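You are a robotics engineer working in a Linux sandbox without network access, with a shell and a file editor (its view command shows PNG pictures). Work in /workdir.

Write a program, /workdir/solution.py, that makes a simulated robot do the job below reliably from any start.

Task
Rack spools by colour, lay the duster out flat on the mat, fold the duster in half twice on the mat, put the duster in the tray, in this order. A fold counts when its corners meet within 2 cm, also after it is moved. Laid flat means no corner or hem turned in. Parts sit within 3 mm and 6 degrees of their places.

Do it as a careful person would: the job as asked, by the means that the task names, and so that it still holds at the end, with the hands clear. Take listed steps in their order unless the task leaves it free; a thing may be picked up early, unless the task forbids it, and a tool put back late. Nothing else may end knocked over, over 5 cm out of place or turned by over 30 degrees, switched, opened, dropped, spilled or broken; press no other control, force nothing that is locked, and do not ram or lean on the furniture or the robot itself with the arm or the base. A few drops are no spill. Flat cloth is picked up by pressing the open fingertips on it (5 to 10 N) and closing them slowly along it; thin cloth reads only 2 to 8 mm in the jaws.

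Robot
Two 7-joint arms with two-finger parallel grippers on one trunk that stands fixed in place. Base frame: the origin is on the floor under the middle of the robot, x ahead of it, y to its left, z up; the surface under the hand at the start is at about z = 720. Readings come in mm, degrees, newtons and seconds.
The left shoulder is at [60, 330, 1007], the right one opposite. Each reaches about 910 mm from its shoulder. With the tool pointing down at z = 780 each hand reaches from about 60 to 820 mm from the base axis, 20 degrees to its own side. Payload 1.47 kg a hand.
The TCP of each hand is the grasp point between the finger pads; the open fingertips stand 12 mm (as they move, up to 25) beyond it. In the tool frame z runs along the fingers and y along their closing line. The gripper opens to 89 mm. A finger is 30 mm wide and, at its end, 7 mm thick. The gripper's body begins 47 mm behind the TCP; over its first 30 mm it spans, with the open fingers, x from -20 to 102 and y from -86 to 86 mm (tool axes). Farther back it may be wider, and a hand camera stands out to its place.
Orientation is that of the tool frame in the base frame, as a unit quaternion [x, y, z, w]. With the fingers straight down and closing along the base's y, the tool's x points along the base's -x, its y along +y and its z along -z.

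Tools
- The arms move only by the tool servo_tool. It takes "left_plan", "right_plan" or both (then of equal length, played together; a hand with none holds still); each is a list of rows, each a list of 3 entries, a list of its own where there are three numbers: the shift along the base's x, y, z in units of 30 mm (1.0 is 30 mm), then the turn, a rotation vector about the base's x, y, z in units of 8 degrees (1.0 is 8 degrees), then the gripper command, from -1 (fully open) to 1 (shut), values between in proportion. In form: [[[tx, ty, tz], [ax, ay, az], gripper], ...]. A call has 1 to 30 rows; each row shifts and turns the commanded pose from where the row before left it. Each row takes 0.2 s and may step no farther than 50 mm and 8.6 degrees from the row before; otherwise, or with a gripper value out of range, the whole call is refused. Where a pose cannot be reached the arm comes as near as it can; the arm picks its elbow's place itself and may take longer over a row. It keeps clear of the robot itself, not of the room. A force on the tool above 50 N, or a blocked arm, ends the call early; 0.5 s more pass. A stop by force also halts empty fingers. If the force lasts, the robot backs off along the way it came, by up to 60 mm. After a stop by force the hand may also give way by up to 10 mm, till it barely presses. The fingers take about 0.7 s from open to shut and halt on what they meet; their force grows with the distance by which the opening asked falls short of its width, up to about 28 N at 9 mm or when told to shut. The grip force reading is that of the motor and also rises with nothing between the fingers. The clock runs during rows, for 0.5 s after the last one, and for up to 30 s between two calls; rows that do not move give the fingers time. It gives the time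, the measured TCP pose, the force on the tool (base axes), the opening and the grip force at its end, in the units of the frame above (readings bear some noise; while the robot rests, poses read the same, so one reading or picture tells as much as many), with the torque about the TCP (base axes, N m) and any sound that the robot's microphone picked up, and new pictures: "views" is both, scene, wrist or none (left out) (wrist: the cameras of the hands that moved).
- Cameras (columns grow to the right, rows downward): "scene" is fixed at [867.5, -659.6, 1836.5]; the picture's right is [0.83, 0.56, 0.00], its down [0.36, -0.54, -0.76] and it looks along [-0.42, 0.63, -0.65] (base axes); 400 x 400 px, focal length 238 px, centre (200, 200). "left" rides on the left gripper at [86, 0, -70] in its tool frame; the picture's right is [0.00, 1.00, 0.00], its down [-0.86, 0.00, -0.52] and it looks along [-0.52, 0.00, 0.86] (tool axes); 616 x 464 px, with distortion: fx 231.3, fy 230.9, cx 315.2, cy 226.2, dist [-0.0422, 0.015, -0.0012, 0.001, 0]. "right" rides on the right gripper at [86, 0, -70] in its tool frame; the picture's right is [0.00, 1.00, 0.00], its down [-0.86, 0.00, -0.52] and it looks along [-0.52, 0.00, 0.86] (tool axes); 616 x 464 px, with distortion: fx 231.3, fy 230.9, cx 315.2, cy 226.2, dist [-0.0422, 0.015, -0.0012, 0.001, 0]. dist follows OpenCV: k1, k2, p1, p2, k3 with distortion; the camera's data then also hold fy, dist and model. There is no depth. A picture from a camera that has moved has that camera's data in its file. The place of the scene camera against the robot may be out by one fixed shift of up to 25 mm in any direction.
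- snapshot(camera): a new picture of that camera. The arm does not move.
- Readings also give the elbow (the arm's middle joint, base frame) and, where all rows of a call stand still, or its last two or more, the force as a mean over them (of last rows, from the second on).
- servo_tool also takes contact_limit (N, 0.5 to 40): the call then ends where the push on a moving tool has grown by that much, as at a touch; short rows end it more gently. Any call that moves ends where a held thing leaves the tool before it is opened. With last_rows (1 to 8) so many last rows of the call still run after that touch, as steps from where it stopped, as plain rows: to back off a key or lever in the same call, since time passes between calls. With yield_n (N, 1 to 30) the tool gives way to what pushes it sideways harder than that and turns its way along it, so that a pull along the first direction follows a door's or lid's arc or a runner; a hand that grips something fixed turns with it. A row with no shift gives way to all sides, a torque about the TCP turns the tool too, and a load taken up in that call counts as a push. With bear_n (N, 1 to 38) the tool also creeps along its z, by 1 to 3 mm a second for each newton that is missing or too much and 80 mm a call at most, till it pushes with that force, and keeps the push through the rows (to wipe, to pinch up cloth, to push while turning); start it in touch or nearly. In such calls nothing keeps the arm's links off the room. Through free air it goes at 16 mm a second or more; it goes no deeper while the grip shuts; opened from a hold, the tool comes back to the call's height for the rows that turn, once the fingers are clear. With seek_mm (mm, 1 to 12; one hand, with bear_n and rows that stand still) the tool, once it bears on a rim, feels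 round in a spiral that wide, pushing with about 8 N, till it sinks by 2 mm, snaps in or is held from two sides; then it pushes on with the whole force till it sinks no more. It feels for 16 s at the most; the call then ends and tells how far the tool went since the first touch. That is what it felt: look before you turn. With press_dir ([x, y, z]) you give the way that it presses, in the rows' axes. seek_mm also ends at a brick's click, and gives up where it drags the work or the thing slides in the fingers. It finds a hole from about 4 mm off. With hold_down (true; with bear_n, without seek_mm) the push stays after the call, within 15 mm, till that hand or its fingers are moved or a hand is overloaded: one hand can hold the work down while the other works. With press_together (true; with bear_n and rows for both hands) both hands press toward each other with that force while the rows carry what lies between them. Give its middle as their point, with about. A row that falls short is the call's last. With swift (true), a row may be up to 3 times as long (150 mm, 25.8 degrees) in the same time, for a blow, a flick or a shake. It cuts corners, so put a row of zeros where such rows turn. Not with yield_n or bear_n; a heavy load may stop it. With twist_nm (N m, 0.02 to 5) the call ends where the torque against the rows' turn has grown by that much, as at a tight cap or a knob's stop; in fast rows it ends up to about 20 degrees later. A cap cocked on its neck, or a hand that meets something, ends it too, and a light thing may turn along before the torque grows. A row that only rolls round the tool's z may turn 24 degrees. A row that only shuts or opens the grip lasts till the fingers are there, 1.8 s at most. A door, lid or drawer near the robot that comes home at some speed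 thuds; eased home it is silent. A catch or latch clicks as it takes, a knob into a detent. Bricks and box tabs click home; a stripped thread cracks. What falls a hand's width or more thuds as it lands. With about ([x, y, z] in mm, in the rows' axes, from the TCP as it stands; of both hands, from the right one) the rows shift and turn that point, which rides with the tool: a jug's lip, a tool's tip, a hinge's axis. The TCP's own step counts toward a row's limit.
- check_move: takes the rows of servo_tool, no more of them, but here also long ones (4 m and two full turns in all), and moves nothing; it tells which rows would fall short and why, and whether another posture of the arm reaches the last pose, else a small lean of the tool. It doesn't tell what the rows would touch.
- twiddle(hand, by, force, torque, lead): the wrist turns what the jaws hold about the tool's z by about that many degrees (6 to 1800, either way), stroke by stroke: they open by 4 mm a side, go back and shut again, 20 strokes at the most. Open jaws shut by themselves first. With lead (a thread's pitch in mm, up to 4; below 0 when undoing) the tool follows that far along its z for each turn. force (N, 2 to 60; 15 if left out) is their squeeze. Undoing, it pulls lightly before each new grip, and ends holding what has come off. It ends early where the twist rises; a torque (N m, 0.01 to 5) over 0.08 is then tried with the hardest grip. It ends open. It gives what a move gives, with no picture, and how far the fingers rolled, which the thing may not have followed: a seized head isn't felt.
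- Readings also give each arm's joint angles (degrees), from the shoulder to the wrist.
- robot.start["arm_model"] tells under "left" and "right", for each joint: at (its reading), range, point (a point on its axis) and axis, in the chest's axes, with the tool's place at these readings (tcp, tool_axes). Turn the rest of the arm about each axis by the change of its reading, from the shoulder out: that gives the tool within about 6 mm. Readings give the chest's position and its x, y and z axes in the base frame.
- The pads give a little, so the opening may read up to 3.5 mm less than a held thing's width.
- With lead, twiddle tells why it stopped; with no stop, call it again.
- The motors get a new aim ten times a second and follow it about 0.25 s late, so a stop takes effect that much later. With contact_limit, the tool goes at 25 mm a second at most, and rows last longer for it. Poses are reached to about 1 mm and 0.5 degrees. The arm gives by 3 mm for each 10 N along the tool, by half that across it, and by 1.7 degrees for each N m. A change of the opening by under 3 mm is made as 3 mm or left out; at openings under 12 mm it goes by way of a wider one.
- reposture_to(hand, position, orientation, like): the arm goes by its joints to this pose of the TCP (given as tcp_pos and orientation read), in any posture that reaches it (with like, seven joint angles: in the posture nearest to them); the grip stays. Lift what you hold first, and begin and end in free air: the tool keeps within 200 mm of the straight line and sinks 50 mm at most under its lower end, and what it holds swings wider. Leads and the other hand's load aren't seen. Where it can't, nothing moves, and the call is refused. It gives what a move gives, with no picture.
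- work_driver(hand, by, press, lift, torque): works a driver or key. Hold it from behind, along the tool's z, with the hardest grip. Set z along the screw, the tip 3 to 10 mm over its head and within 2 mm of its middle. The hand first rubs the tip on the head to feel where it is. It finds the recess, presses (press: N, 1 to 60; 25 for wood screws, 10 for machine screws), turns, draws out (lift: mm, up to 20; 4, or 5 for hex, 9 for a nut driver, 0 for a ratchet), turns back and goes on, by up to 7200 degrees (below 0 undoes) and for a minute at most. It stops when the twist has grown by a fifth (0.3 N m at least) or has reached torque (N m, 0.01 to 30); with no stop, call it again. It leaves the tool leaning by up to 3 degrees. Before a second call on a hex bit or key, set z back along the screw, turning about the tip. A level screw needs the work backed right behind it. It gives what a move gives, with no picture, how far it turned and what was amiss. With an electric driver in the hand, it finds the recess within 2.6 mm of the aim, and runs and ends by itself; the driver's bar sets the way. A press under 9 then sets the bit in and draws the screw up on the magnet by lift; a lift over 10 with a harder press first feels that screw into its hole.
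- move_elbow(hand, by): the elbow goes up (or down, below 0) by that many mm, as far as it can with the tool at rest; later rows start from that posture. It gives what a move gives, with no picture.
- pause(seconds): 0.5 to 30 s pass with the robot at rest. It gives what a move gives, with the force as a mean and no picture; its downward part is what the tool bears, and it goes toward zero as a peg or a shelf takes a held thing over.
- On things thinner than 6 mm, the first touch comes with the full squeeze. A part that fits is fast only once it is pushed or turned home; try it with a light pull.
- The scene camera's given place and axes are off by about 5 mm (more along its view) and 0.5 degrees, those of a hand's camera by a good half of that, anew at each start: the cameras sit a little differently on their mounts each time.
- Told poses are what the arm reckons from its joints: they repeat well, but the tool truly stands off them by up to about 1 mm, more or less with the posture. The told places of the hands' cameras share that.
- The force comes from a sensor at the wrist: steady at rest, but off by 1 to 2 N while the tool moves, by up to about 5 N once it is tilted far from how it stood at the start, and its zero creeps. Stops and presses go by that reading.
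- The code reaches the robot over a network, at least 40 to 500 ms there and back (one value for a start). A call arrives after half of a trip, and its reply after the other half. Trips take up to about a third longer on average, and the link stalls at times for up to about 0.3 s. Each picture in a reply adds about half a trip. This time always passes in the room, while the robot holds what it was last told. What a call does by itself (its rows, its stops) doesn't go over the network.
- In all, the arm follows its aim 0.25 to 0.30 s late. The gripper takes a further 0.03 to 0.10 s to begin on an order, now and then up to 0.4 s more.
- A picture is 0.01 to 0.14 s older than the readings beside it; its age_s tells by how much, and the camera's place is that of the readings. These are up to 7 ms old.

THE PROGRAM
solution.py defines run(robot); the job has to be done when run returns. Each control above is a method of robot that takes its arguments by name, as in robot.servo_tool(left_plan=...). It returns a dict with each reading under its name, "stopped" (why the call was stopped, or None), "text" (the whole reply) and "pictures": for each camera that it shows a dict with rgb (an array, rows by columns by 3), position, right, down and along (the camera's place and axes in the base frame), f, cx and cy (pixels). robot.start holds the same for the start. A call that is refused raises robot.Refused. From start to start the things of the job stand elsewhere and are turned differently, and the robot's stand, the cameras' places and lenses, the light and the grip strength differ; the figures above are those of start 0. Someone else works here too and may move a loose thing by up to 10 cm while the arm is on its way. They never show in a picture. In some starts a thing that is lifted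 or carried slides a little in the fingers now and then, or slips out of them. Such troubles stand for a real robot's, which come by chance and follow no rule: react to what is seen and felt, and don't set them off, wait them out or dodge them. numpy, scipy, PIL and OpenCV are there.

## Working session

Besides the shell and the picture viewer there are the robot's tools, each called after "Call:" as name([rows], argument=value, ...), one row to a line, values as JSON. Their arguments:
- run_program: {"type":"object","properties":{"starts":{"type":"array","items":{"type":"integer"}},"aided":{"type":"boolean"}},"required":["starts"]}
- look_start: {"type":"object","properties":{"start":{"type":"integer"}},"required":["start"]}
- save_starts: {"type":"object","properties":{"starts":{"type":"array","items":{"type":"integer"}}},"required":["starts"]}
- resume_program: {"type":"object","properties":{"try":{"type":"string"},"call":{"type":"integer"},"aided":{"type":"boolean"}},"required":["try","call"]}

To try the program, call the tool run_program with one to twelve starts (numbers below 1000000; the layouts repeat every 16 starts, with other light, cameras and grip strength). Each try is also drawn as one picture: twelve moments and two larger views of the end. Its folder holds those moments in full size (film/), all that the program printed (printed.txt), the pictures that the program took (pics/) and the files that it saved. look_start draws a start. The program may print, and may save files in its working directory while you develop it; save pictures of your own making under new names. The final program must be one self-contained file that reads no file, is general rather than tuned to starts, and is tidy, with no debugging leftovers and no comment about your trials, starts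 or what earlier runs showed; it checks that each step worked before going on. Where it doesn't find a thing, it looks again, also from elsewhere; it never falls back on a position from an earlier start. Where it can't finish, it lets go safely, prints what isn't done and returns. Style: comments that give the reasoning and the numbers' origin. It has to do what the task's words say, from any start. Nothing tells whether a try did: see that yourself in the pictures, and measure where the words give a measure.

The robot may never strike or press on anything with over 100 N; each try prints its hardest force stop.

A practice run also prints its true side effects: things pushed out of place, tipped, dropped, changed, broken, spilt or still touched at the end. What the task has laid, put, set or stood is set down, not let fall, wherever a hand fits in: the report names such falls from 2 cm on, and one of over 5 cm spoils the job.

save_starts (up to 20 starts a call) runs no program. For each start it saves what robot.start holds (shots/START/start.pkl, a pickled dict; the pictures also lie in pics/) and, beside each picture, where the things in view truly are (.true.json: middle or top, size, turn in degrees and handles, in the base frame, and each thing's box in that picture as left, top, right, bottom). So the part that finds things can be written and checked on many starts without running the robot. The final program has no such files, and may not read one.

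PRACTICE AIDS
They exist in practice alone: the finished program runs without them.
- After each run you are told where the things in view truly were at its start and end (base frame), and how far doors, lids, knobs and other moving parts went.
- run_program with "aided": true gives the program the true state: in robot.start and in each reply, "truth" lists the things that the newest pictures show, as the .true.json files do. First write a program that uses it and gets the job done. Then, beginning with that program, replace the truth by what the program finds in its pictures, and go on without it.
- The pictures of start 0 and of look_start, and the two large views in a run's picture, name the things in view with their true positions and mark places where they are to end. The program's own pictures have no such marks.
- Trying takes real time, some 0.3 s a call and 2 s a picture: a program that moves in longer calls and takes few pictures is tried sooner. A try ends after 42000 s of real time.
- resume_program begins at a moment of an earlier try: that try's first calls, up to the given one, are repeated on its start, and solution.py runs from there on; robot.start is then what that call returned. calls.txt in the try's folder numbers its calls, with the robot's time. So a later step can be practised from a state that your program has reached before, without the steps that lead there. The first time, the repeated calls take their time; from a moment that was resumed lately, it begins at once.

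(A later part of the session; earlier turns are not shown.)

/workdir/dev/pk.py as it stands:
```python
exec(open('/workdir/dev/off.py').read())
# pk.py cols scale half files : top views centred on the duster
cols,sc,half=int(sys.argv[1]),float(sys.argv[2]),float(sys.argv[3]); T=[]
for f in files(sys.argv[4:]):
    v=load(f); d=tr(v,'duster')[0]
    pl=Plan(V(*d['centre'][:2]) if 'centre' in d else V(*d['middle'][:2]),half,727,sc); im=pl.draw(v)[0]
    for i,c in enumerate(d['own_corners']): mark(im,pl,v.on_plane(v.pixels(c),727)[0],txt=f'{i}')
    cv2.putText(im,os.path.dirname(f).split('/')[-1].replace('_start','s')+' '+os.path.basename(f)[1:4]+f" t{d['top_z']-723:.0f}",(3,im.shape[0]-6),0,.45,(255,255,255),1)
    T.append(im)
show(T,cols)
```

Call:
run_program(starts=[64,65,66,67,69,70,71,73,74,75,78,79], aided=true)

```text
start 64: the program ran to its end; ended at 849 s after 318 calls; force stops 0; side effects: none; picture: runs/099_start64/film.png
truly, at the start (base frame, mm): spool middle [555.0, -374.0, 746.0], turned -101.0 degrees; spool middle [434.0, -334.0, 746.0], turned -98.0 degrees; spool middle [573.0, -455.0, 746.0], turned 7.0 degrees; spool middle [548.0, -297.0, 746.0], turned 128.0 degrees; spool middle [487.0, -427.0, 746.0], turned 179.0 degrees; spool middle [679.0, -333.0, 746.0], turned 95.0 degrees; duster middle [516.0, 349.0, 737.0], its own corners [[547.0, 467.0, 721.0], [516.0, 372.0, 720.0], [438.0, 277.0, 721.0], [550.0, 338.0, 721.0]], 26% lying open; mat top [600.0, 25.0, 723.0], turned -90.0 degrees; duster tray top [730.0, 350.0, 724.0], turned -90.0 degrees; spool rack middle [605.0, -205.0, 749.0], turned -90.0 degrees
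truly, at the end (base frame, mm): spool middle [555.0, -374.0, 746.0], turned -101.0 degrees; spool middle [434.0, -334.0, 746.0], turned -98.0 degrees; spool middle [573.0, -455.0, 746.0], turned 7.0 degrees; spool middle [548.0, -297.0, 746.0], turned 128.0 degrees; spool middle [487.0, -427.0, 746.0], turned 179.0 degrees; spool middle [679.0, -333.0, 746.0], turned 95.0 degrees; duster middle [721.0, 346.0, 728.0], its own corners [[673.0, 265.0, 725.0], [682.0, 259.0, 727.0], [681.0, 256.0, 726.0], [681.0, 263.0, 725.0]], 25% lying open; duster tray top [730.0, 350.0, 724.0], turned -90.0 degrees; tray middle [730.0, 350.0, 731.0], turned -90.0 degrees; spool rack middle [605.0, -205.0, 749.0], turned -90.0 degrees; magnifying glass middle [785.0, 672.0, 729.0], turned -70.0 degrees; mug middle [915.0, 642.0, 767.0], turned -50.0 degrees

start 65: the program ran to its end; ended at 628 s after 263 calls; force stops 0; side effects: none; picture: runs/099_start65/film.png
truly, at the start (base frame, mm): spool middle [497.0, -447.0, 746.0], turned 165.0 degrees; spool middle [385.0, -355.0, 746.0], turned -16.0 degrees; spool middle [783.0, -370.0, 746.0], turned -13.0 degrees; spool middle [495.0, -372.0, 746.0], turned -16.0 degrees; spool middle [385.0, -494.0, 746.0], turned 31.0 degrees; spool middle [656.0, -367.0, 746.0], turned 25.0 degrees; duster middle [410.0, 348.0, 737.0], its own corners [[468.0, 441.0, 721.0], [402.0, 365.0, 721.0], [420.0, 306.0, 767.0], [471.0, 401.0, 721.0]], 31% lying open; mat top [550.0, -25.0, 723.0], turned -90.0 degrees; duster tray top [680.0, 300.0, 724.0], turned -90.0 degrees; spool rack middle [555.0, -255.0, 749.0], turned -90.0 degrees; tray middle [680.0, 300.0, 731.0], turned -90.0 degrees
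truly, at the end (base frame, mm): spool middle [497.0, -447.0, 746.0], turned 165.0 degrees; spool middle [385.0, -355.0, 746.0], turned -16.0 degrees; spool middle [783.0, -370.0, 746.0], turned -13.0 degrees; spool middle [495.0, -372.0, 746.0], turned -16.0 degrees; spool middle [385.0, -494.0, 746.0], turned 31.0 degrees; spool middle [656.0, -367.0, 746.0], turned 25.0 degrees; duster middle [672.0, 291.0, 728.0], its own corners [[620.0, 214.0, 733.0], [633.0, 211.0, 732.0], [626.0, 205.0, 727.0], [622.0, 209.0, 725.0]], 27% lying open; duster tray top [680.0, 300.0, 724.0], turned -90.0 degrees; tray middle [680.0, 300.0, 731.0], turned -90.0 degrees; spool rack middle [555.0, -255.0, 749.0], turned -90.0 degrees; magnifying glass middle [735.0, 622.0, 729.0], turned -70.0 degrees; mug middle [865.0, 592.0, 767.0], turned -50.0 degrees

start 66: the program ran to its end; ended at 691 s after 268 calls; force stops 0; side effects: none; picture: runs/099_start66/film.png
truly, at the start (base frame, mm): spool middle [562.0, -565.0, 746.0], turned 124.0 degrees; spool middle [540.0, -404.0, 746.0], turned 77.0 degrees; spool middle [751.0, -514.0, 746.0], turned 25.0 degrees; spool middle [634.0, -402.0, 746.0], turned 117.0 degrees; spool middle [551.0, -484.0, 746.0], turned 31.0 degrees; spool middle [758.0, -404.0, 746.0], turned -158.0 degrees; duster middle [507.0, 302.0, 739.0], its own corners [[547.0, 394.0, 721.0], [494.0, 308.0, 721.0], [549.0, 285.0, 727.0], [549.0, 359.0, 721.0]], 28% lying open; mat top [650.0, -75.0, 723.0], turned -90.0 degrees; duster tray top [780.0, 250.0, 724.0], turned -90.0 degrees; tray middle [780.0, 250.0, 731.0], turned -90.0 degrees
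truly, at the end (base frame, mm): spool middle [562.0, -565.0, 746.0], turned 124.0 degrees; spool middle [540.0, -404.0, 746.0], turned 77.0 degrees; spool middle [751.0, -514.0, 746.0], turned 25.0 degrees; spool middle [634.0, -402.0, 746.0], turned 117.0 degrees; spool middle [551.0, -484.0, 746.0], turned 31.0 degrees; spool middle [758.0, -404.0, 746.0], turned -158.0 degrees; duster middle [775.0, 239.0, 727.0], its own corners [[721.0, 159.0, 729.0], [721.0, 161.0, 725.0], [720.0, 162.0, 730.0], [724.0, 159.0, 729.0]], 27% lying open; duster tray top [788.0, 241.0, 724.0], turned -94.0 degrees; tray middle [788.0, 241.0, 731.0], turned -94.0 degrees; spool rack middle [655.0, -305.0, 749.0], turned -90.0 degrees; magnifying glass middle [835.0, 572.0, 729.0], turned -70.0 degrees; mug middle [965.0, 542.0, 767.0], turned -50.0 degrees

start 67: the program ran to its end; ended at 940 s after 369 calls; force stops 0; side effects: none; picture: runs/099_start67/film.png
truly, at the start (base frame, mm): spool middle [563.0, -403.0, 746.0], turned -93.0 degrees; spool middle [347.0, -368.0, 746.0], turned 15.0 degrees; spool middle [748.0, -323.0, 746.0], turned -6.0 degrees; spool middle [472.0, -347.0, 746.0], turned -165.0 degrees; spool middle [420.0, -489.0, 746.0], turned -128.0 degrees; spool middle [665.0, -339.0, 746.0], turned 116.0 degrees; duster middle [406.0, 361.0, 737.0], its own corners [[440.0, 469.0, 721.0], [406.0, 383.0, 720.0], [395.0, 326.0, 755.0], [460.0, 416.0, 721.0]], 24% lying open; mat top [500.0, -25.0, 723.0], turned -90.0 degrees; duster tray top [630.0, 300.0, 724.0], turned -90.0 degrees; spool rack middle [505.0, -255.0, 749.0], turned -90.0 degrees; tray middle [630.0, 300.0, 731.0], turned -90.0 degrees
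truly, at the end (base frame, mm): spool middle [563.0, -403.0, 746.0], turned -93.0 degrees; spool middle [347.0, -368.0, 746.0], turned 15.0 degrees; spool middle [748.0, -323.0, 746.0], turned -6.0 degrees; spool middle [472.0, -347.0, 746.0], turned -165.0 degrees; spool middle [420.0, -489.0, 746.0], turned -128.0 degrees; spool middle [665.0, -339.0, 746.0], turned 116.0 degrees; duster middle [616.0, 297.0, 728.0], its own corners [[564.0, 214.0, 729.0], [561.0, 221.0, 728.0], [561.0, 222.0, 732.0], [574.0, 243.0, 728.0]], 26% lying open; mat top [500.0, -25.0, 723.0], turned -90.0 degrees; duster tray top [630.0, 300.0, 724.0], turned -90.0 degrees; tray middle [630.0, 300.0, 731.0], turned -90.0 degrees; spool rack middle [505.0, -255.0, 749.0], turned -90.0 degrees; magnifying glass middle [685.0, 622.0, 729.0], turned -70.0 degrees; mug middle [815.0, 592.0, 767.0], turned -50.0 degrees

start 69: the program ran to its end; ended at 824 s after 343 calls; force stops 0; side effects: none; picture: runs/099_start69/film.png
truly, at the start (base frame, mm): spool middle [522.0, -315.0, 746.0], turned -111.0 degrees; spool middle [424.0, -279.0, 746.0], turned -122.0 degrees; spool middle [685.0, -358.0, 746.0], turned -49.0 degrees; spool middle [543.0, -240.0, 746.0], turned 153.0 degrees; spool middle [435.0, -370.0, 746.0], turned -135.0 degrees; spool middle [701.0, -268.0, 746.0], turned 61.0 degrees; duster middle [481.0, 428.0, 734.0], its own corners [[506.0, 545.0, 721.0], [475.0, 458.0, 720.0], [448.0, 404.0, 741.0], [557.0, 490.0, 721.0]], 31% lying open; mat top [600.0, 75.0, 723.0], turned -90.0 degrees; duster tray top [730.0, 400.0, 724.0], turned -90.0 degrees; spool rack middle [605.0, -155.0, 749.0], turned -90.0 degrees
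truly, at the end (base frame, mm): spool middle [522.0, -315.0, 746.0], turned -111.0 degrees; spool middle [424.0, -279.0, 746.0], turned -122.0 degrees; spool middle [685.0, -358.0, 746.0], turned -49.0 degrees; spool middle [543.0, -240.0, 746.0], turned 153.0 degrees; spool middle [435.0, -370.0, 746.0], turned -135.0 degrees; spool middle [701.0, -268.0, 746.0], turned 61.0 degrees; duster middle [586.0, 114.0, 725.0], its own corners [[439.0, -22.0, 724.0], [693.0, 30.0, 724.0], [733.0, 248.0, 728.0], [440.0, 249.0, 724.0]], 92% lying open; mat top [600.0, 75.0, 723.0], turned -90.0 degrees; duster tray top [730.0, 400.0, 724.0], turned -90.0 degrees; spool rack middle [605.0, -155.0, 749.0], turned -90.0 degrees; tray middle [730.0, 400.0, 731.0], turned -90.0 degrees

start 70: the program ran to its end; ended at 566 s after 220 calls; force stops 0; side effects: none; picture: runs/099_start70/film.png
truly, at the start (base frame, mm): spool middle [538.0, -297.0, 746.0], turned 76.0 degrees; spool middle [386.0, -131.0, 746.0], turned 117.0 degrees; spool middle [701.0, -138.0, 746.0], turned -4.0 degrees; spool middle [538.0, -93.0, 746.0], turned -4.0 degrees; spool middle [434.0, -238.0, 746.0], turned 172.0 degrees; spool middle [615.0, -104.0, 746.0], turned -5.0 degrees; duster middle [411.0, 517.0, 736.0], its own corners [[448.0, 635.0, 721.0], [405.0, 545.0, 721.0], [372.0, 500.0, 722.0], [468.0, 520.0, 721.0]], 27% lying open; mat top [550.0, 225.0, 723.0], turned -90.0 degrees; duster tray top [680.0, 550.0, 724.0], turned -90.0 degrees; spool rack middle [555.0, -5.0, 749.0], turned -90.0 degrees; tray middle [680.0, 550.0, 731.0], turned -90.0 degrees
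truly, at the end (base frame, mm): spool middle [538.0, -297.0, 746.0], turned 76.0 degrees; spool middle [386.0, -131.0, 746.0], turned 117.0 degrees; spool middle [701.0, -138.0, 746.0], turned -4.0 degrees; spool middle [538.0, -93.0, 746.0], turned -4.0 degrees; spool middle [434.0, -238.0, 746.0], turned 172.0 degrees; spool middle [615.0, -104.0, 746.0], turned -5.0 degrees; duster middle [436.0, 242.0, 728.0], its own corners [[378.0, 115.0, 730.0], [532.0, 139.0, 724.0], [523.0, 365.0, 739.0], [383.0, 377.0, 724.0]], 63% lying open; mat top [550.0, 225.0, 723.0], turned -90.0 degrees; duster tray top [680.0, 550.0, 724.0], turned -90.0 degrees; spool rack middle [555.0, -5.0, 749.0], turned -90.0 degrees; tray middle [680.0, 550.0, 731.0], turned -90.0 degrees

start 71: the program ran to its end; ended at 766 s after 316 calls; force stops 0; side effects: none; picture: runs/099_start71/film.png
truly, at the start (base frame, mm): spool middle [483.0, -452.0, 746.0], turned 108.0 degrees; spool middle [353.0, -293.0, 746.0], turned 57.0 degrees; spool middle [713.0, -294.0, 746.0], turned 6.0 degrees; spool middle [509.0, -341.0, 746.0], turned 80.0 degrees; spool middle [339.0, -384.0, 746.0], turned -34.0 degrees; spool middle [633.0, -335.0, 746.0], turned -97.0 degrees; duster middle [392.0, 336.0, 736.0], its own corners [[381.0, 451.0, 721.0], [368.0, 342.0, 721.0], [392.0, 291.0, 771.0], [406.0, 389.0, 721.0]], 31% lying open; mat top [500.0, 25.0, 723.0], turned -90.0 degrees; duster tray top [630.0, 350.0, 724.0], turned -90.0 degrees; spool rack middle [505.0, -205.0, 749.0], turned -90.0 degrees; tray middle [630.0, 350.0, 731.0], turned -90.0 degrees
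truly, at the end (base frame, mm): spool middle [483.0, -452.0, 746.0], turned 108.0 degrees; spool middle [353.0, -293.0, 746.0], turned 57.0 degrees; spool middle [713.0, -294.0, 746.0], turned 6.0 degrees; spool middle [509.0, -341.0, 746.0], turned 80.0 degrees; spool middle [339.0, -384.0, 746.0], turned -34.0 degrees; spool middle [633.0, -335.0, 746.0], turned -97.0 degrees; duster middle [623.0, 338.0, 729.0], its own corners [[567.0, 254.0, 725.0], [566.0, 258.0, 725.0], [568.0, 264.0, 732.0], [570.0, 264.0, 729.0]], 26% lying open; mat top [500.0, 25.0, 723.0], turned -90.0 degrees; duster tray top [631.0, 349.0, 724.0], turned -91.0 degrees; tray middle [631.0, 349.0, 731.0], turned -91.0 degrees; spool rack middle [505.0, -205.0, 749.0], turned -90.0 degrees; magnifying glass middle [685.0, 672.0, 729.0], turned -70.0 degrees; mug middle [815.0, 642.0, 767.0], turned -50.0 degrees

start 73: the program ran to its end; ended at 672 s after 278 calls; force stops 0; side effects: none; picture: runs/099_start73/film.png
truly, at the start (base frame, mm): spool middle [570.0, -417.0, 746.0], turned -19.0 degrees; spool middle [474.0, -346.0, 746.0], turned -55.0 degrees; spool middle [717.0, -467.0, 746.0], turned -45.0 degrees; spool middle [600.0, -326.0, 746.0], turned -2.0 degrees; spool middle [454.0, -445.0, 746.0], turned 10.0 degrees; spool middle [667.0, -346.0, 746.0], turned 19.0 degrees; duster middle [468.0, 258.0, 735.0], its own corners [[476.0, 380.0, 721.0], [443.0, 270.0, 721.0], [436.0, 210.0, 731.0], [517.0, 299.0, 721.0]], 33% lying open; mat top [600.0, -25.0, 723.0], turned -90.0 degrees; duster tray top [730.0, 300.0, 724.0], turned -90.0 degrees; tray middle [730.0, 300.0, 731.0], turned -90.0 degrees; spool rack middle [605.0, -255.0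, 749.0], turned -90.0 degrees
truly, at the end (base frame, mm): spool middle [570.0, -417.0, 746.0], turned -19.0 degrees; spool middle [474.0, -346.0, 746.0], turned -55.0 degrees; spool middle [717.0, -467.0, 746.0], turned -45.0 degrees; spool middle [600.0, -326.0, 746.0], turned -2.0 degrees; spool middle [454.0, -445.0, 746.0], turned 10.0 degrees; spool middle [667.0, -346.0, 746.0], turned 19.0 degrees; duster middle [709.0, 276.0, 728.0], its own corners [[660.0, 193.0, 730.0], [654.0, 194.0, 726.0], [661.0, 198.0, 732.0], [663.0, 198.0, 730.0]], 27% lying open; mat top [600.0, -25.0, 723.0], turned -90.0 degrees; duster tray top [730.0, 300.0, 724.0], turned -90.0 degrees; tray middle [730.0, 300.0, 731.0], turned -90.0 degrees; spool rack middle [605.0, -255.0, 749.0], turned -90.0 degrees; magnifying glass middle [785.0, 622.0, 729.0], turned -70.0 degrees; mug middle [915.0, 592.0, 767.0], turned -50.0 degrees

start 74: the program ran to its end; ended at 645 s after 220 calls; force stops 0; side effects: none; picture: runs/099_start74/film.png
truly, at the start (base frame, mm): spool middle [609.0, -655.0, 746.0], turned 136.0 degrees; spool middle [555.0, -522.0, 746.0], turned 24.0 degrees; spool middle [749.0, -522.0, 746.0], turned -54.0 degrees; spool middle [621.0, -441.0, 746.0], turned -47.0 degrees; spool middle [431.0, -492.0, 746.0], turned 68.0 degrees; spool middle [746.0, -436.0, 746.0], turned -6.0 degrees; duster middle [477.0, 170.0, 737.0], its own corners [[490.0, 282.0, 721.0], [451.0, 180.0, 721.0], [462.0, 145.0, 766.0], [538.0, 214.0, 721.0]], 27% lying open; mat top [600.0, -125.0, 723.0], turned -90.0 degrees; duster tray top [730.0, 200.0, 724.0], turned -90.0 degrees; spool rack middle [605.0, -355.0, 749.0], turned -90.0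 degrees; tray middle [730.0, 200.0, 731.0], turned -90.0 degrees
truly, at the end (base frame, mm): spool middle [609.0, -655.0, 746.0], turned 136.0 degrees; spool middle [555.0, -522.0, 746.0], turned 24.0 degrees; spool middle [749.0, -522.0, 746.0], turned -54.0 degrees; spool middle [621.0, -441.0, 746.0], turned -47.0 degrees; spool middle [431.0, -492.0, 746.0], turned 68.0 degrees; spool middle [746.0, -436.0, 746.0], turned -6.0 degrees; duster middle [488.0, 27.0, 738.0], its own corners [[567.0, 70.0, 728.0], [564.0, 13.0, 742.0], [532.0, 73.0, 721.0], [507.0, 61.0, 721.0]], 26% lying open; mat top [600.0, -125.0, 723.0], turned -90.0 degrees; duster tray top [730.0, 200.0, 724.0], turned -90.0 degrees; spool rack middle [605.0, -355.0, 749.0], turned -90.0 degrees; tray middle [730.0, 200.0, 731.0], turned -90.0 degrees

start 75: the program ran to its end; ended at 549 s after 227 calls; force stops 0; side effects: none; picture: runs/099_start75/film.png
truly, at the start (base frame, mm): spool middle [610.0, -389.0, 746.0], turned -89.0 degrees; spool middle [414.0, -291.0, 746.0], turned -18.0 degrees; spool middle [787.0, -328.0, 746.0], turned 146.0 degrees; spool middle [569.0, -296.0, 746.0], turned -144.0 degrees; spool middle [489.0, -465.0, 746.0], turned -87.0 degrees; spool middle [681.0, -312.0, 746.0], turned 56.0 degrees; duster middle [410.0, 350.0, 736.0], its own corners [[454.0, 450.0, 721.0], [416.0, 365.0, 721.0], [423.0, 323.0, 723.0], [474.0, 393.0, 722.0]], 30% lying open; mat top [550.0, 25.0, 723.0], turned -90.0 degrees; duster tray top [680.0, 350.0, 724.0], turned -90.0 degrees; spool rack middle [555.0, -205.0, 749.0], turned -90.0 degrees
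truly, at the end (base frame, mm): spool middle [610.0, -389.0, 746.0], turned -89.0 degrees; spool middle [414.0, -291.0, 746.0], turned -18.0 degrees; spool middle [787.0, -328.0, 746.0], turned 146.0 degrees; spool middle [569.0, -296.0, 746.0], turned -144.0 degrees; spool middle [489.0, -465.0, 746.0], turned -87.0 degrees; spool middle [681.0, -312.0, 746.0], turned 56.0 degrees; duster middle [440.0, 73.0, 730.0], its own corners [[424.0, -116.0, 728.0], [537.0, 123.0, 724.0], [410.0, 257.0, 732.0], [532.0, 18.0, 724.0]], 40% lying open; mat top [550.0, 25.0, 723.0], turned -90.0 degrees; duster tray top [676.0, 337.0, 724.0], turned -91.0 degrees; tray middle [676.0, 337.0, 731.0], turned -91.0 degrees; spool rack middle [555.0, -205.0, 749.0], turned -90.0 degrees

start 78: the program ran to its end; ended at 556 s after 231 calls; force stops 0; side effects: none; picture: runs/099_start78/film.png
truly, at the start (base frame, mm): spool middle [627.0, -548.0, 746.0], turned 79.0 degrees; spool middle [446.0, -415.0, 746.0], turned 162.0 degrees; spool middle [702.0, -487.0, 746.0], turned 165.0 degrees; spool middle [541.0, -431.0, 746.0], turned -19.0 degrees; spool middle [522.0, -529.0, 746.0], turned -68.0 degrees; spool middle [669.0, -396.0, 746.0], turned 56.0 degrees; duster middle [467.0, 296.0, 738.0], its own corners [[511.0, 394.0, 721.0], [449.0, 295.0, 721.0], [495.0, 272.0, 721.0], [494.0, 350.0, 722.0]], 27% lying open; mat top [600.0, -75.0, 723.0], turned -90.0 degrees; duster tray top [730.0, 250.0, 724.0], turned -90.0 degrees; tray middle [730.0, 250.0, 731.0], turned -90.0 degrees; blue shorts middle [604.0, -848.0, 740.0], its own corners (two of the hem, then the upper outer ends) [[666.0, -924.0, 751.0], [566.0, -855.0, 721.0],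 [669.0, -836.0, 722.0], [642.0, -943.0, 730.0]], the middle of its top edge [714.0, -904.0, 723.0], 25% lying open
truly, at the end (base frame, mm): spool middle [627.0, -548.0, 746.0], turned 79.0 degrees; spool middle [446.0, -415.0, 746.0], turned 162.0 degrees; spool middle [702.0, -487.0, 746.0], turned 165.0 degrees; spool middle [541.0, -431.0, 746.0], turned -19.0 degrees; spool middle [522.0, -529.0, 746.0], turned -68.0 degrees; spool middle [669.0, -396.0, 746.0], turned 56.0 degrees; duster middle [641.0, -46.0, 729.0], its own corners [[549.0, -27.0, 724.0], [510.0, -174.0, 732.0], [684.0, -156.0, 744.0], [715.0, 83.0, 747.0]], 56% lying open; mat top [600.0, -75.0, 723.0], turned -90.0 degrees; duster tray top [727.0, 237.0, 724.0], turned -89.0 degrees; spool rack middle [605.0, -305.0, 749.0], turned -90.0 degrees; tray middle [727.0, 237.0, 731.0], turned -89.0 degrees

start 79: the program ran to its end; ended at 745 s after 296 calls; force stops 0; side effects: none; picture: runs/099_start79/film.png
truly, at the start (base frame, mm): spool middle [458.0, -488.0, 746.0], turned 79.0 degrees; spool middle [419.0, -404.0, 746.0], turned 165.0 degrees; spool middle [568.0, -450.0, 746.0], turned -171.0 degrees; spool middle [492.0, -329.0, 746.0], turned 93.0 degrees; spool middle [341.0, -398.0, 746.0], turned 22.0 degrees; spool middle [645.0, -333.0, 746.0], turned 13.0 degrees; duster middle [389.0, 299.0, 732.0], its own corners [[390.0, 417.0, 721.0], [367.0, 319.0, 721.0], [354.0, 245.0, 726.0], [460.0, 329.0, 721.0]], 36% lying open; mat top [500.0, -25.0, 723.0], turned -90.0 degrees; duster tray top [630.0, 300.0, 724.0], turned -90.0 degrees; blue shorts middle [504.0, -798.0, 740.0], its own corners (two of the hem, then the upper outer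 ends) [[566.0, -874.0, 751.0], [466.0, -805.0, 721.0], [569.0, -786.0, 722.0], [542.0, -893.0, 730.0]], the middle of its top edge [614.0, -854.0, 723.0], 25% lying open; tray middle [630.0, 300.0, 731.0], turned -90.0 degrees
truly, at the end (base frame, mm): spool middle [458.0, -488.0, 746.0], turned 79.0 degrees; spool middle [419.0, -404.0, 746.0], turned 165.0 degrees; spool middle [568.0, -450.0, 746.0], turned -171.0 degrees; spool middle [492.0, -329.0, 746.0], turned 93.0 degrees; spool middle [341.0, -398.0, 746.0], turned 22.0 degrees; spool middle [645.0, -333.0, 746.0], turned 13.0 degrees; duster middle [615.0, 307.0, 728.0], its own corners [[560.0, 229.0, 726.0], [559.0, 230.0, 728.0], [557.0, 230.0, 732.0], [561.0, 230.0, 725.0]], 26% lying open; mat top [500.0, -25.0, 723.0], turned -90.0 degrees; duster tray top [630.0, 300.0, 724.0], turned -90.0 degrees; tray middle [630.0, 300.0, 731.0], turned -90.0 degrees; spool rack middle [505.0, -255.0, 749.0], turned -90.0 degrees; magnifying glass middle [685.0, 622.0, 729.0], turned -70.0 degrees; mug middle [815.0, 592.0, 767.0], turned -50.0 degrees
```

```bash
cd /workdir; cat > dev/s.sh <<'E'
#!/bin/bash
python3 /workdir/dev/sm.py "$@" | sed 's/ ~[0-9]* [LR] -*[0-9]* -*[0-9]*//g; s/![0-9]* stopped in row [0-9]* (\([a-z]*\) hand): the held thing left the[ to]*/!slip\1 /g; s/ pk@[0-9]*=/ pk/g'
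E
chmod +x dev/s.sh; dev/s.sh 099
```

```text
== 64:
  @10 .26 g1.9 !slipleft X(stopped in row 18 (left hand): h)
  @32 .27 g1.6 g2.9 len315 g2.6 span346 span364 len319 g1.9 span354 span365 len317 g1.3 g2.6 len347 g2.6 span380 tri@132 adv57 g1.6 g1.9 @166=.84/f28 p1un3 @174=.88/f14 p02 @182=.98/f17 proll1 @190=.94/f27 p1un3 @198=.89/f15 p02 @206=.96/f13 pbend1 @214=.94/f12 pbend1 @220=.95/f11 p1un3 @228=.94/f11 p02 @236=.97/f9 p1un3 @244=.9/f12 p03 @253=.99/f5 p1un2 @261=1.0/f5 FLAT g2.6/2.9 F1@270(285x139) pk21 [2 10][6.9 11.8] pk19 [2 2][8.2 3.4] g4.8 pk20 pk15 pk13 pk13 [2 4][8.3 4.7] pk12 [2 4][8.7 4.1] DUSTER True
== 65:
  @10 .31 g2.0 len373 g2.4 span391 tri@42 adv52 g2.0 @71=.86/f53 p1un3 @79=1.0/f15 proll3 @87=1.0/f15 p1un3un @95=.99/f12 proll3 @103=.99/f11 p1un3un @111=.97/f12 pbend2 @117=.97/f13 proll3 @125=.97/f11 p1un3un @133=.97/f12 proll3 @141=.97/f13 X(duster does not come flat)
  @149 .97 * relay g1.5 g2.4 g2.4 @180=.87/f61 p1un3 @188=.99/f10 pbend2 @194=1.0/f10 p02 @202=1.0/f11 p1un3 @210=1.0/f2 pbend2 @216=1.0/f2 FLAT g6.5/6.0 F1@226(268x152) pk14 [0 0][5 2.6] g6.0 pk12 pk15 pk15 pk16 [10 0][4.5 3 ] pk13 [9 0][5.5 4.1] DUSTER True
== 66:
  @9 .28 g2.2 len322 g2.2 span399 tri@41 adv61 g2.2 @70=.89/f58 p1un3 @78=.99/f7 p02 @86=1.0/f3 FLAT g2.5/2.5 F1@95(276x150) pk11 [0 0][3.4 4.3] g2.9 pk13 pk6 pk8 pk10 [0 0][5.2 1.2] X(hand can't get at duster)
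  @128 .26 g2.5 len333 g2.5 len373 g2.2 span395 tri@169 adv66 g2.2 @198=.84/f42 p1un3 @206=.99/f6 pbend1 @214=1.0/f6 p02 @222=1.0/f3 FLAT g2.5/2.2 F1@231(277x151) pk7 [0 0][2.6 3.6] g3.6 pk5 pk5 pk5 pk6 [2 2][3.3 3.5] pk5 [0 2][3.7 3.8] DUSTER True
== 67:
  @10 .24 g2.3 len380 g2.3 span398 tri@42 adv40 g2.1 @71=.87/f75 p1un3 @79=1.0/f5 pbend2 @85=1.0/f4 pbend2 @91=1.0/f4 p1un2 @99=1.0/f5 FLAT g2.3/2.3 F1@108(269x151) pk14 [0 0][5.3 1.7] g3.9 pk9 pk8 pk9 pk10 [0 0][1.9 1.4] pk9 [0 0][2.9 0.9] DUSTER True
  @150 .26 g2.3 len332 g2.3 len335 g2.9 span354 span378 len353 g3.1 span367 span399 tri@216 adv53 g2.1 @245=.86/f69 p1un3 @253=1.0/f9 pbend0 @259=1.0/f8 pbend0 @267=.97/f11 pbend3 @275=.98/f9 pbend3 @283=1.0/f4 p1un2 @291=1.0/f3 p03 @299=1.0/f3 p02 @307=1.0/f2 p1un2 @315=1.0/f3 p03 @323=1.0/f3 FLAT g2.3/2.3 F1@332(272x153) pk35 [0 0][4.4 3.4] g3.1 pk36 pk31 pk31 pk31 [4 0][6.1 1.8] pk31 [0 0][6.8 1.8] DUSTER True
== 69:
  @10 .31 g0.0 g2.8 len363 !slipright g2.1 span388 tri@49 adv43 g2.1 @77=.82/f37 p1un3 @85=.88/f34 p1un3 @93=.91/f26 p02 @101=.97/f24 proll1 @109=.9/f24 p1un3 @117=.9/f24 p1un3 @125=.99/f8 p02 @134=1.0/f4 FLAT g2.4/2.1 F1@143(272x154) pk11 [8 2][3.2 3.1] g10.5 pk13 pk20 pk20 pk20 [8 4][4.2 4.8] pk18 [17 4][4.1 6 ] pk11 [12 5][1.9 5.3] DUSTER True
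  @196 .27 g2.4 len349 g2.1 len322 g2.4 span370 span387 tri@241 adv59 g2.1 @270=.89/f44 p1un3 @278=1.0/f8 pbend1 !slipright @285=.96/f44 p1un3 @293=.98/f34 p02 @301=.98/f31 p1un3 @309=.98/f34 p1un3 @317=.95/f35 proll1 @325=.83/f40 p1un3 @333=.9/f58 p02 @341=.92/f53 X(duster does not come flat)
== 70:
  @9 .27 g1.9 len330 g2.9 span388 tri@41 adv0 adv21 g2.9 @76=.67/f60 p1un3 @84=1.0/f4 pbend1 @90=1.0/f5 pbend1 @96=1.0/f5 FLAT g2.6/2.6 F1@105(287x141) pk23 [0 4][1.5 4.2] g4.8 pk13 pk14 pk13 pk13 [0 10][-27.3 6.8] pk14 [0 4][-24.5 3.4] X(corners do not meet)
  @149 .23 g2.6 len333 g3.2 len361 g2.6 span372 span391 tri@194 adv32 g2.6 !214 left hand out of reach, approached as far as the arm ca X(out of reach)
== 71:
  @9 .31 g1.6 g2.0 len371 g2.4 span389 tri@47 adv62 g2.4 @75=.79/f41 p1un3 @83=.97/f13 pbend0 @91=.94/f13 proll0 @99=.94/f6 p0un2 @108=.95/f8 p1un3 @116=1.0/f3 FLAT g2.4/2.4 F1@125(269x152) pk11 [0 0][2.5 2.5] g3.6 pk9 pk11 pk10 pk11 [0 0][1.8 3.7] pk11 [0 0][2.4 3.2] DUSTER True
  @167 .26 g2.4 len319 g2.4 len357 g2.4 span400 tri@208 adv55 g2.4 @237=.85/f66 p1un3 @245=.85/f71 p1un3 @253=.85/f73 p1un3 @261=1.0/f5 p02 @269=1.0/f4 FLAT g2.4/2.4 F1@279(267x150) pk13 [0 0][-0.5 1.6] g2.8 pk6 pk11 pk14 pk17 [11 0][-0.5 -0.2] pk12 [9 0][1.3 -0.3] DUSTER True
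== 73:
  @10 .33 g2.0 len381 g2.4 span394 tri@42 adv58 g2.4 @71=.91/f58 p1un3 @79=1.0/f5 FLAT g2.4/2.4 F1@88(274x152) pk14 [2 0][-1.5 1.5] !slipleft g3.6 pk8 pk9 pk12 pk15 [10 2][0.7 4 ] pk12 [10 2][1.9 3.8] pk11 [10 2][2.1 3.4] DUSTER True
  @143 .26 g2.4 len341 g2.4 len372 g2.0 span396 tri@184 adv60 g2.4 @213=.89/f31 p1un3 @221=.98/f4 FLAT g2.4/2.4 F1@230(269x150) pk14 [0 4][3.5 5.4] g3.2 pk9 pk11 pk14 pk15 [13 9][0.2 8.1] pk11 [11 8][1.5 7.7] pk11 [10 10][0.5 8 ] DUSTER True
== 74:
  @9 .27 g2.0 len373 g2.8 span391 tri@41 adv59 g2.0 @70=.89/f63 p1un3 @78=1.0/f3 FLAT g2.4/2.4 F1@87(270x151) pk18 [0 2][3.4 6.6] g3.6 pk27 pk27 pk26 pk24 [4 15][9.8 15.4] pk25 [4 15][9.3 15.5] pk25 [2 16][7.1 16.7] X(corners do not meet)
  @142 .26 g2.8 len238 g2.4 len262 g2.0 span276 span290 len260 g2.0 len302 g4.4 span328 X(duster slipped)
== 75:
  @10 .3 g2.0 len372 g2.0 span399 tri@42 adv64 g2.0 @71=.89/f54 p1un3 @79=.99/f2 FLAT g2.4/2.4 F1@88(270x152) pk10 [2 0][0.5 2.5] g2.7 pk8 pk35 pk31 pk31 [20 2][8.7 5.8] pk23 [12 0][6.3 5.9] pk34 [7 0][-5.6 4.3] X(corners do not meet)
  @143 .25 g2.4 len276 !slipleft g2.4 len302 g1.7 g6.8 span296 span303 len312 g2.4 span362 span374 tri@217 adv42 X(a hand has no room for its move)
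== 78:
  @10 .27 g2.0 len384 g2.3 span399 tri@42 adv63 g2.9 @70=.89/f69 p1un3 @78=1.0/f3 p1un2 @86=1.0/f3 FLAT g2.3/2.3 F1@95(275x152) pk11 [4 0][1.5 -0.1] g2.9 pk11 pk34 pk33 pk33 [30 4][-16.9 10.6] pk31 [28 7][-16.8 12 ] pk24 [5 0][-31 11.7] X(corners do not meet)
  @150 .24 g3.6 len189 g2.3 len344 g2.3 span376 span396 tri@195 adv33 g0.0 g2.3 @229=.56 X(duster does not come flat)
== 79:
  @9 .36 g2.0 len362 g2.5 span398 tri@42 adv60 g3.5 @71=.9/f66 p1un3 @79=1.0/f3 pbend2 @85=1.0/f2 FLAT g2.5/2.5 F1@94(270x151) pk16 [0 0][4.5 2.5] g3.5 pk16 pk30 pk28 pk26 [0 8][-27.5 11.5] pk27 [7 8][-26.5 12.5] pk26 [7 7][-23 11.9] X(corners do not meet)
  @149 .24 g2.5 len306 g2.8 len365 g2.0 span386 tri@190 adv25 adv58 g2.0 @226=.78/f44 p1un3 @234=.99/f9 p02 @242=.99/f8 p1un3 @250=.99/f2 FLAT g2.5/2.5 F1@259(290x141) pk11 [0 0][6.5 1.8] g4.0 pk10 pk7 pk10 pk10 [2 0][5.9 0.6] pk8 [0 0][6.1 0.5] DUSTER True
```

```bash
cd /workdir; for s in 75 78 79 74; do grep -E 'packet|pinch w84|tray \[|drag' runs/099_start$s/log.txt | sed -n '/packet [01]/,$p' | head -7 | cut -c1-170; echo; done; python3 dev/pk.py 4 0.75 155 099s75:113,127 099s78:121,134 099s79:119 099s74:113 099s70:131 099s66:121
```

```text
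[95 t=238] packet 1.04 area 20.7 open 0.27 top 737 [[421,-77,731],[423,-76,729],[423,-83,726],[428,-76,724]]
[100 t=253] pinch w84 | l [553, 42, 748] y224 l0,0 F[-0.1, 2.2, 7.2] g2.7
[101 t=253] packet pinched open 0.22 top 757 [[426,-69,726],[427,-71,726],[424,-77,725],[428,-73,724]]
[104 t=260] packet carried open 0.23 top 761 [[628,278,732],[637,268,727],[647,250,725],[651,257,725]]
[107 t=264] packet released open 0.25 top 759 [[627,273,730],[635,265,728],[644,248,725],[648,255,725]]
[113 t=275] tray [680.3 350.3   0. ]
[114 t=277] packet 1.06 area 21.0 open 0.27 top 750 [[630,274,731],[638,266,729],[647,249,726],[649,256,725]]

[102 t=263] packet 1.02 area 20.2 open 0.27 top 741 [[467,-175,729],[470,-176,725],[471,-183,725],[472,-172,724]]
[107 t=274] pinch w84 | l [600, -62, 747] y223 l0,-0 F[-1.8, 2.4, 7.5] g2.9
[108 t=274] packet pinched open 0.2 top 771 [[468,-166,730],[472,-170,729],[472,-176,730],[474,-171,725]]
[111 t=282] packet carried open 0.2 top 761 [[647,204,725],[661,188,725],[666,176,726],[670,179,725]]
[114 t=285] packet released open 0.23 top 758 [[645,202,725],[659,187,726],[664,175,727],[668,179,725]]
[120 t=296] tray [730.2 248.1   0. ]
[121 t=298] packet 0.96 area 19.0 open 0.24 top 751 [[645,202,726],[659,188,726],[664,175,727],[668,179,725]]

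[101 t=279] packet 1.07 area 21.2 open 0.28 top 742 [[371,-128,736],[372,-129,729],[374,-134,724],[379,-120,724]]
[106 t=290] pinch w84 | l [500, -8, 747] y224 l0,-0 F[-0.3, 1.7, 7.8] g3.5
[107 t=290] packet pinched open 0.21 top 760 [[371,-113,730],[373,-121,729],[375,-127,724],[379,-118,724]]
[110 t=298] packet carried open 0.19 top 763 [[539,263,731],[552,246,729],[553,237,725],[557,246,725]]
[113 t=301] packet released open 0.22 top 756 [[539,260,733],[551,246,729],[552,237,725],[556,246,725]]
[119 t=314] tray [629.8 299.2   0. ]
[120 t=316] packet 0.92 area 18.3 open 0.23 top 756 [[541,260,733],[551,247,729],[552,238,725],[557,247,725]]

[94 t=283] packet 1.08 area 21.4 open 0.26 top 741 [[479,-240,726],[488,-243,726],[474,-232,725],[477,-229,724]]
[99 t=294] pinch w84 | l [604, -112, 747] y226 l0,0 F[-1.9, 1.8, 6.4] g3.6
[100 t=294] packet pinched open 0.21 top 755 [[493,-242,724],[501,-243,724],[479,-232,726],[478,-228,725]]
[103 t=304] packet carried open 0.23 top 749 [[683,115,728],[692,116,728],[668,120,728],[666,123,727]]
[106 t=308] packet released open 0.25 top 754 [[682,115,728],[690,114,728],[667,118,728],[665,121,728]]
[112 t=323] tray [729.6 198.8   0. ]
[113 t=325] packet 1.08 area 21.4 open 0.27 top 746 [[681,119,728],[687,115,728],[665,118,728],[664,121,727]]
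```

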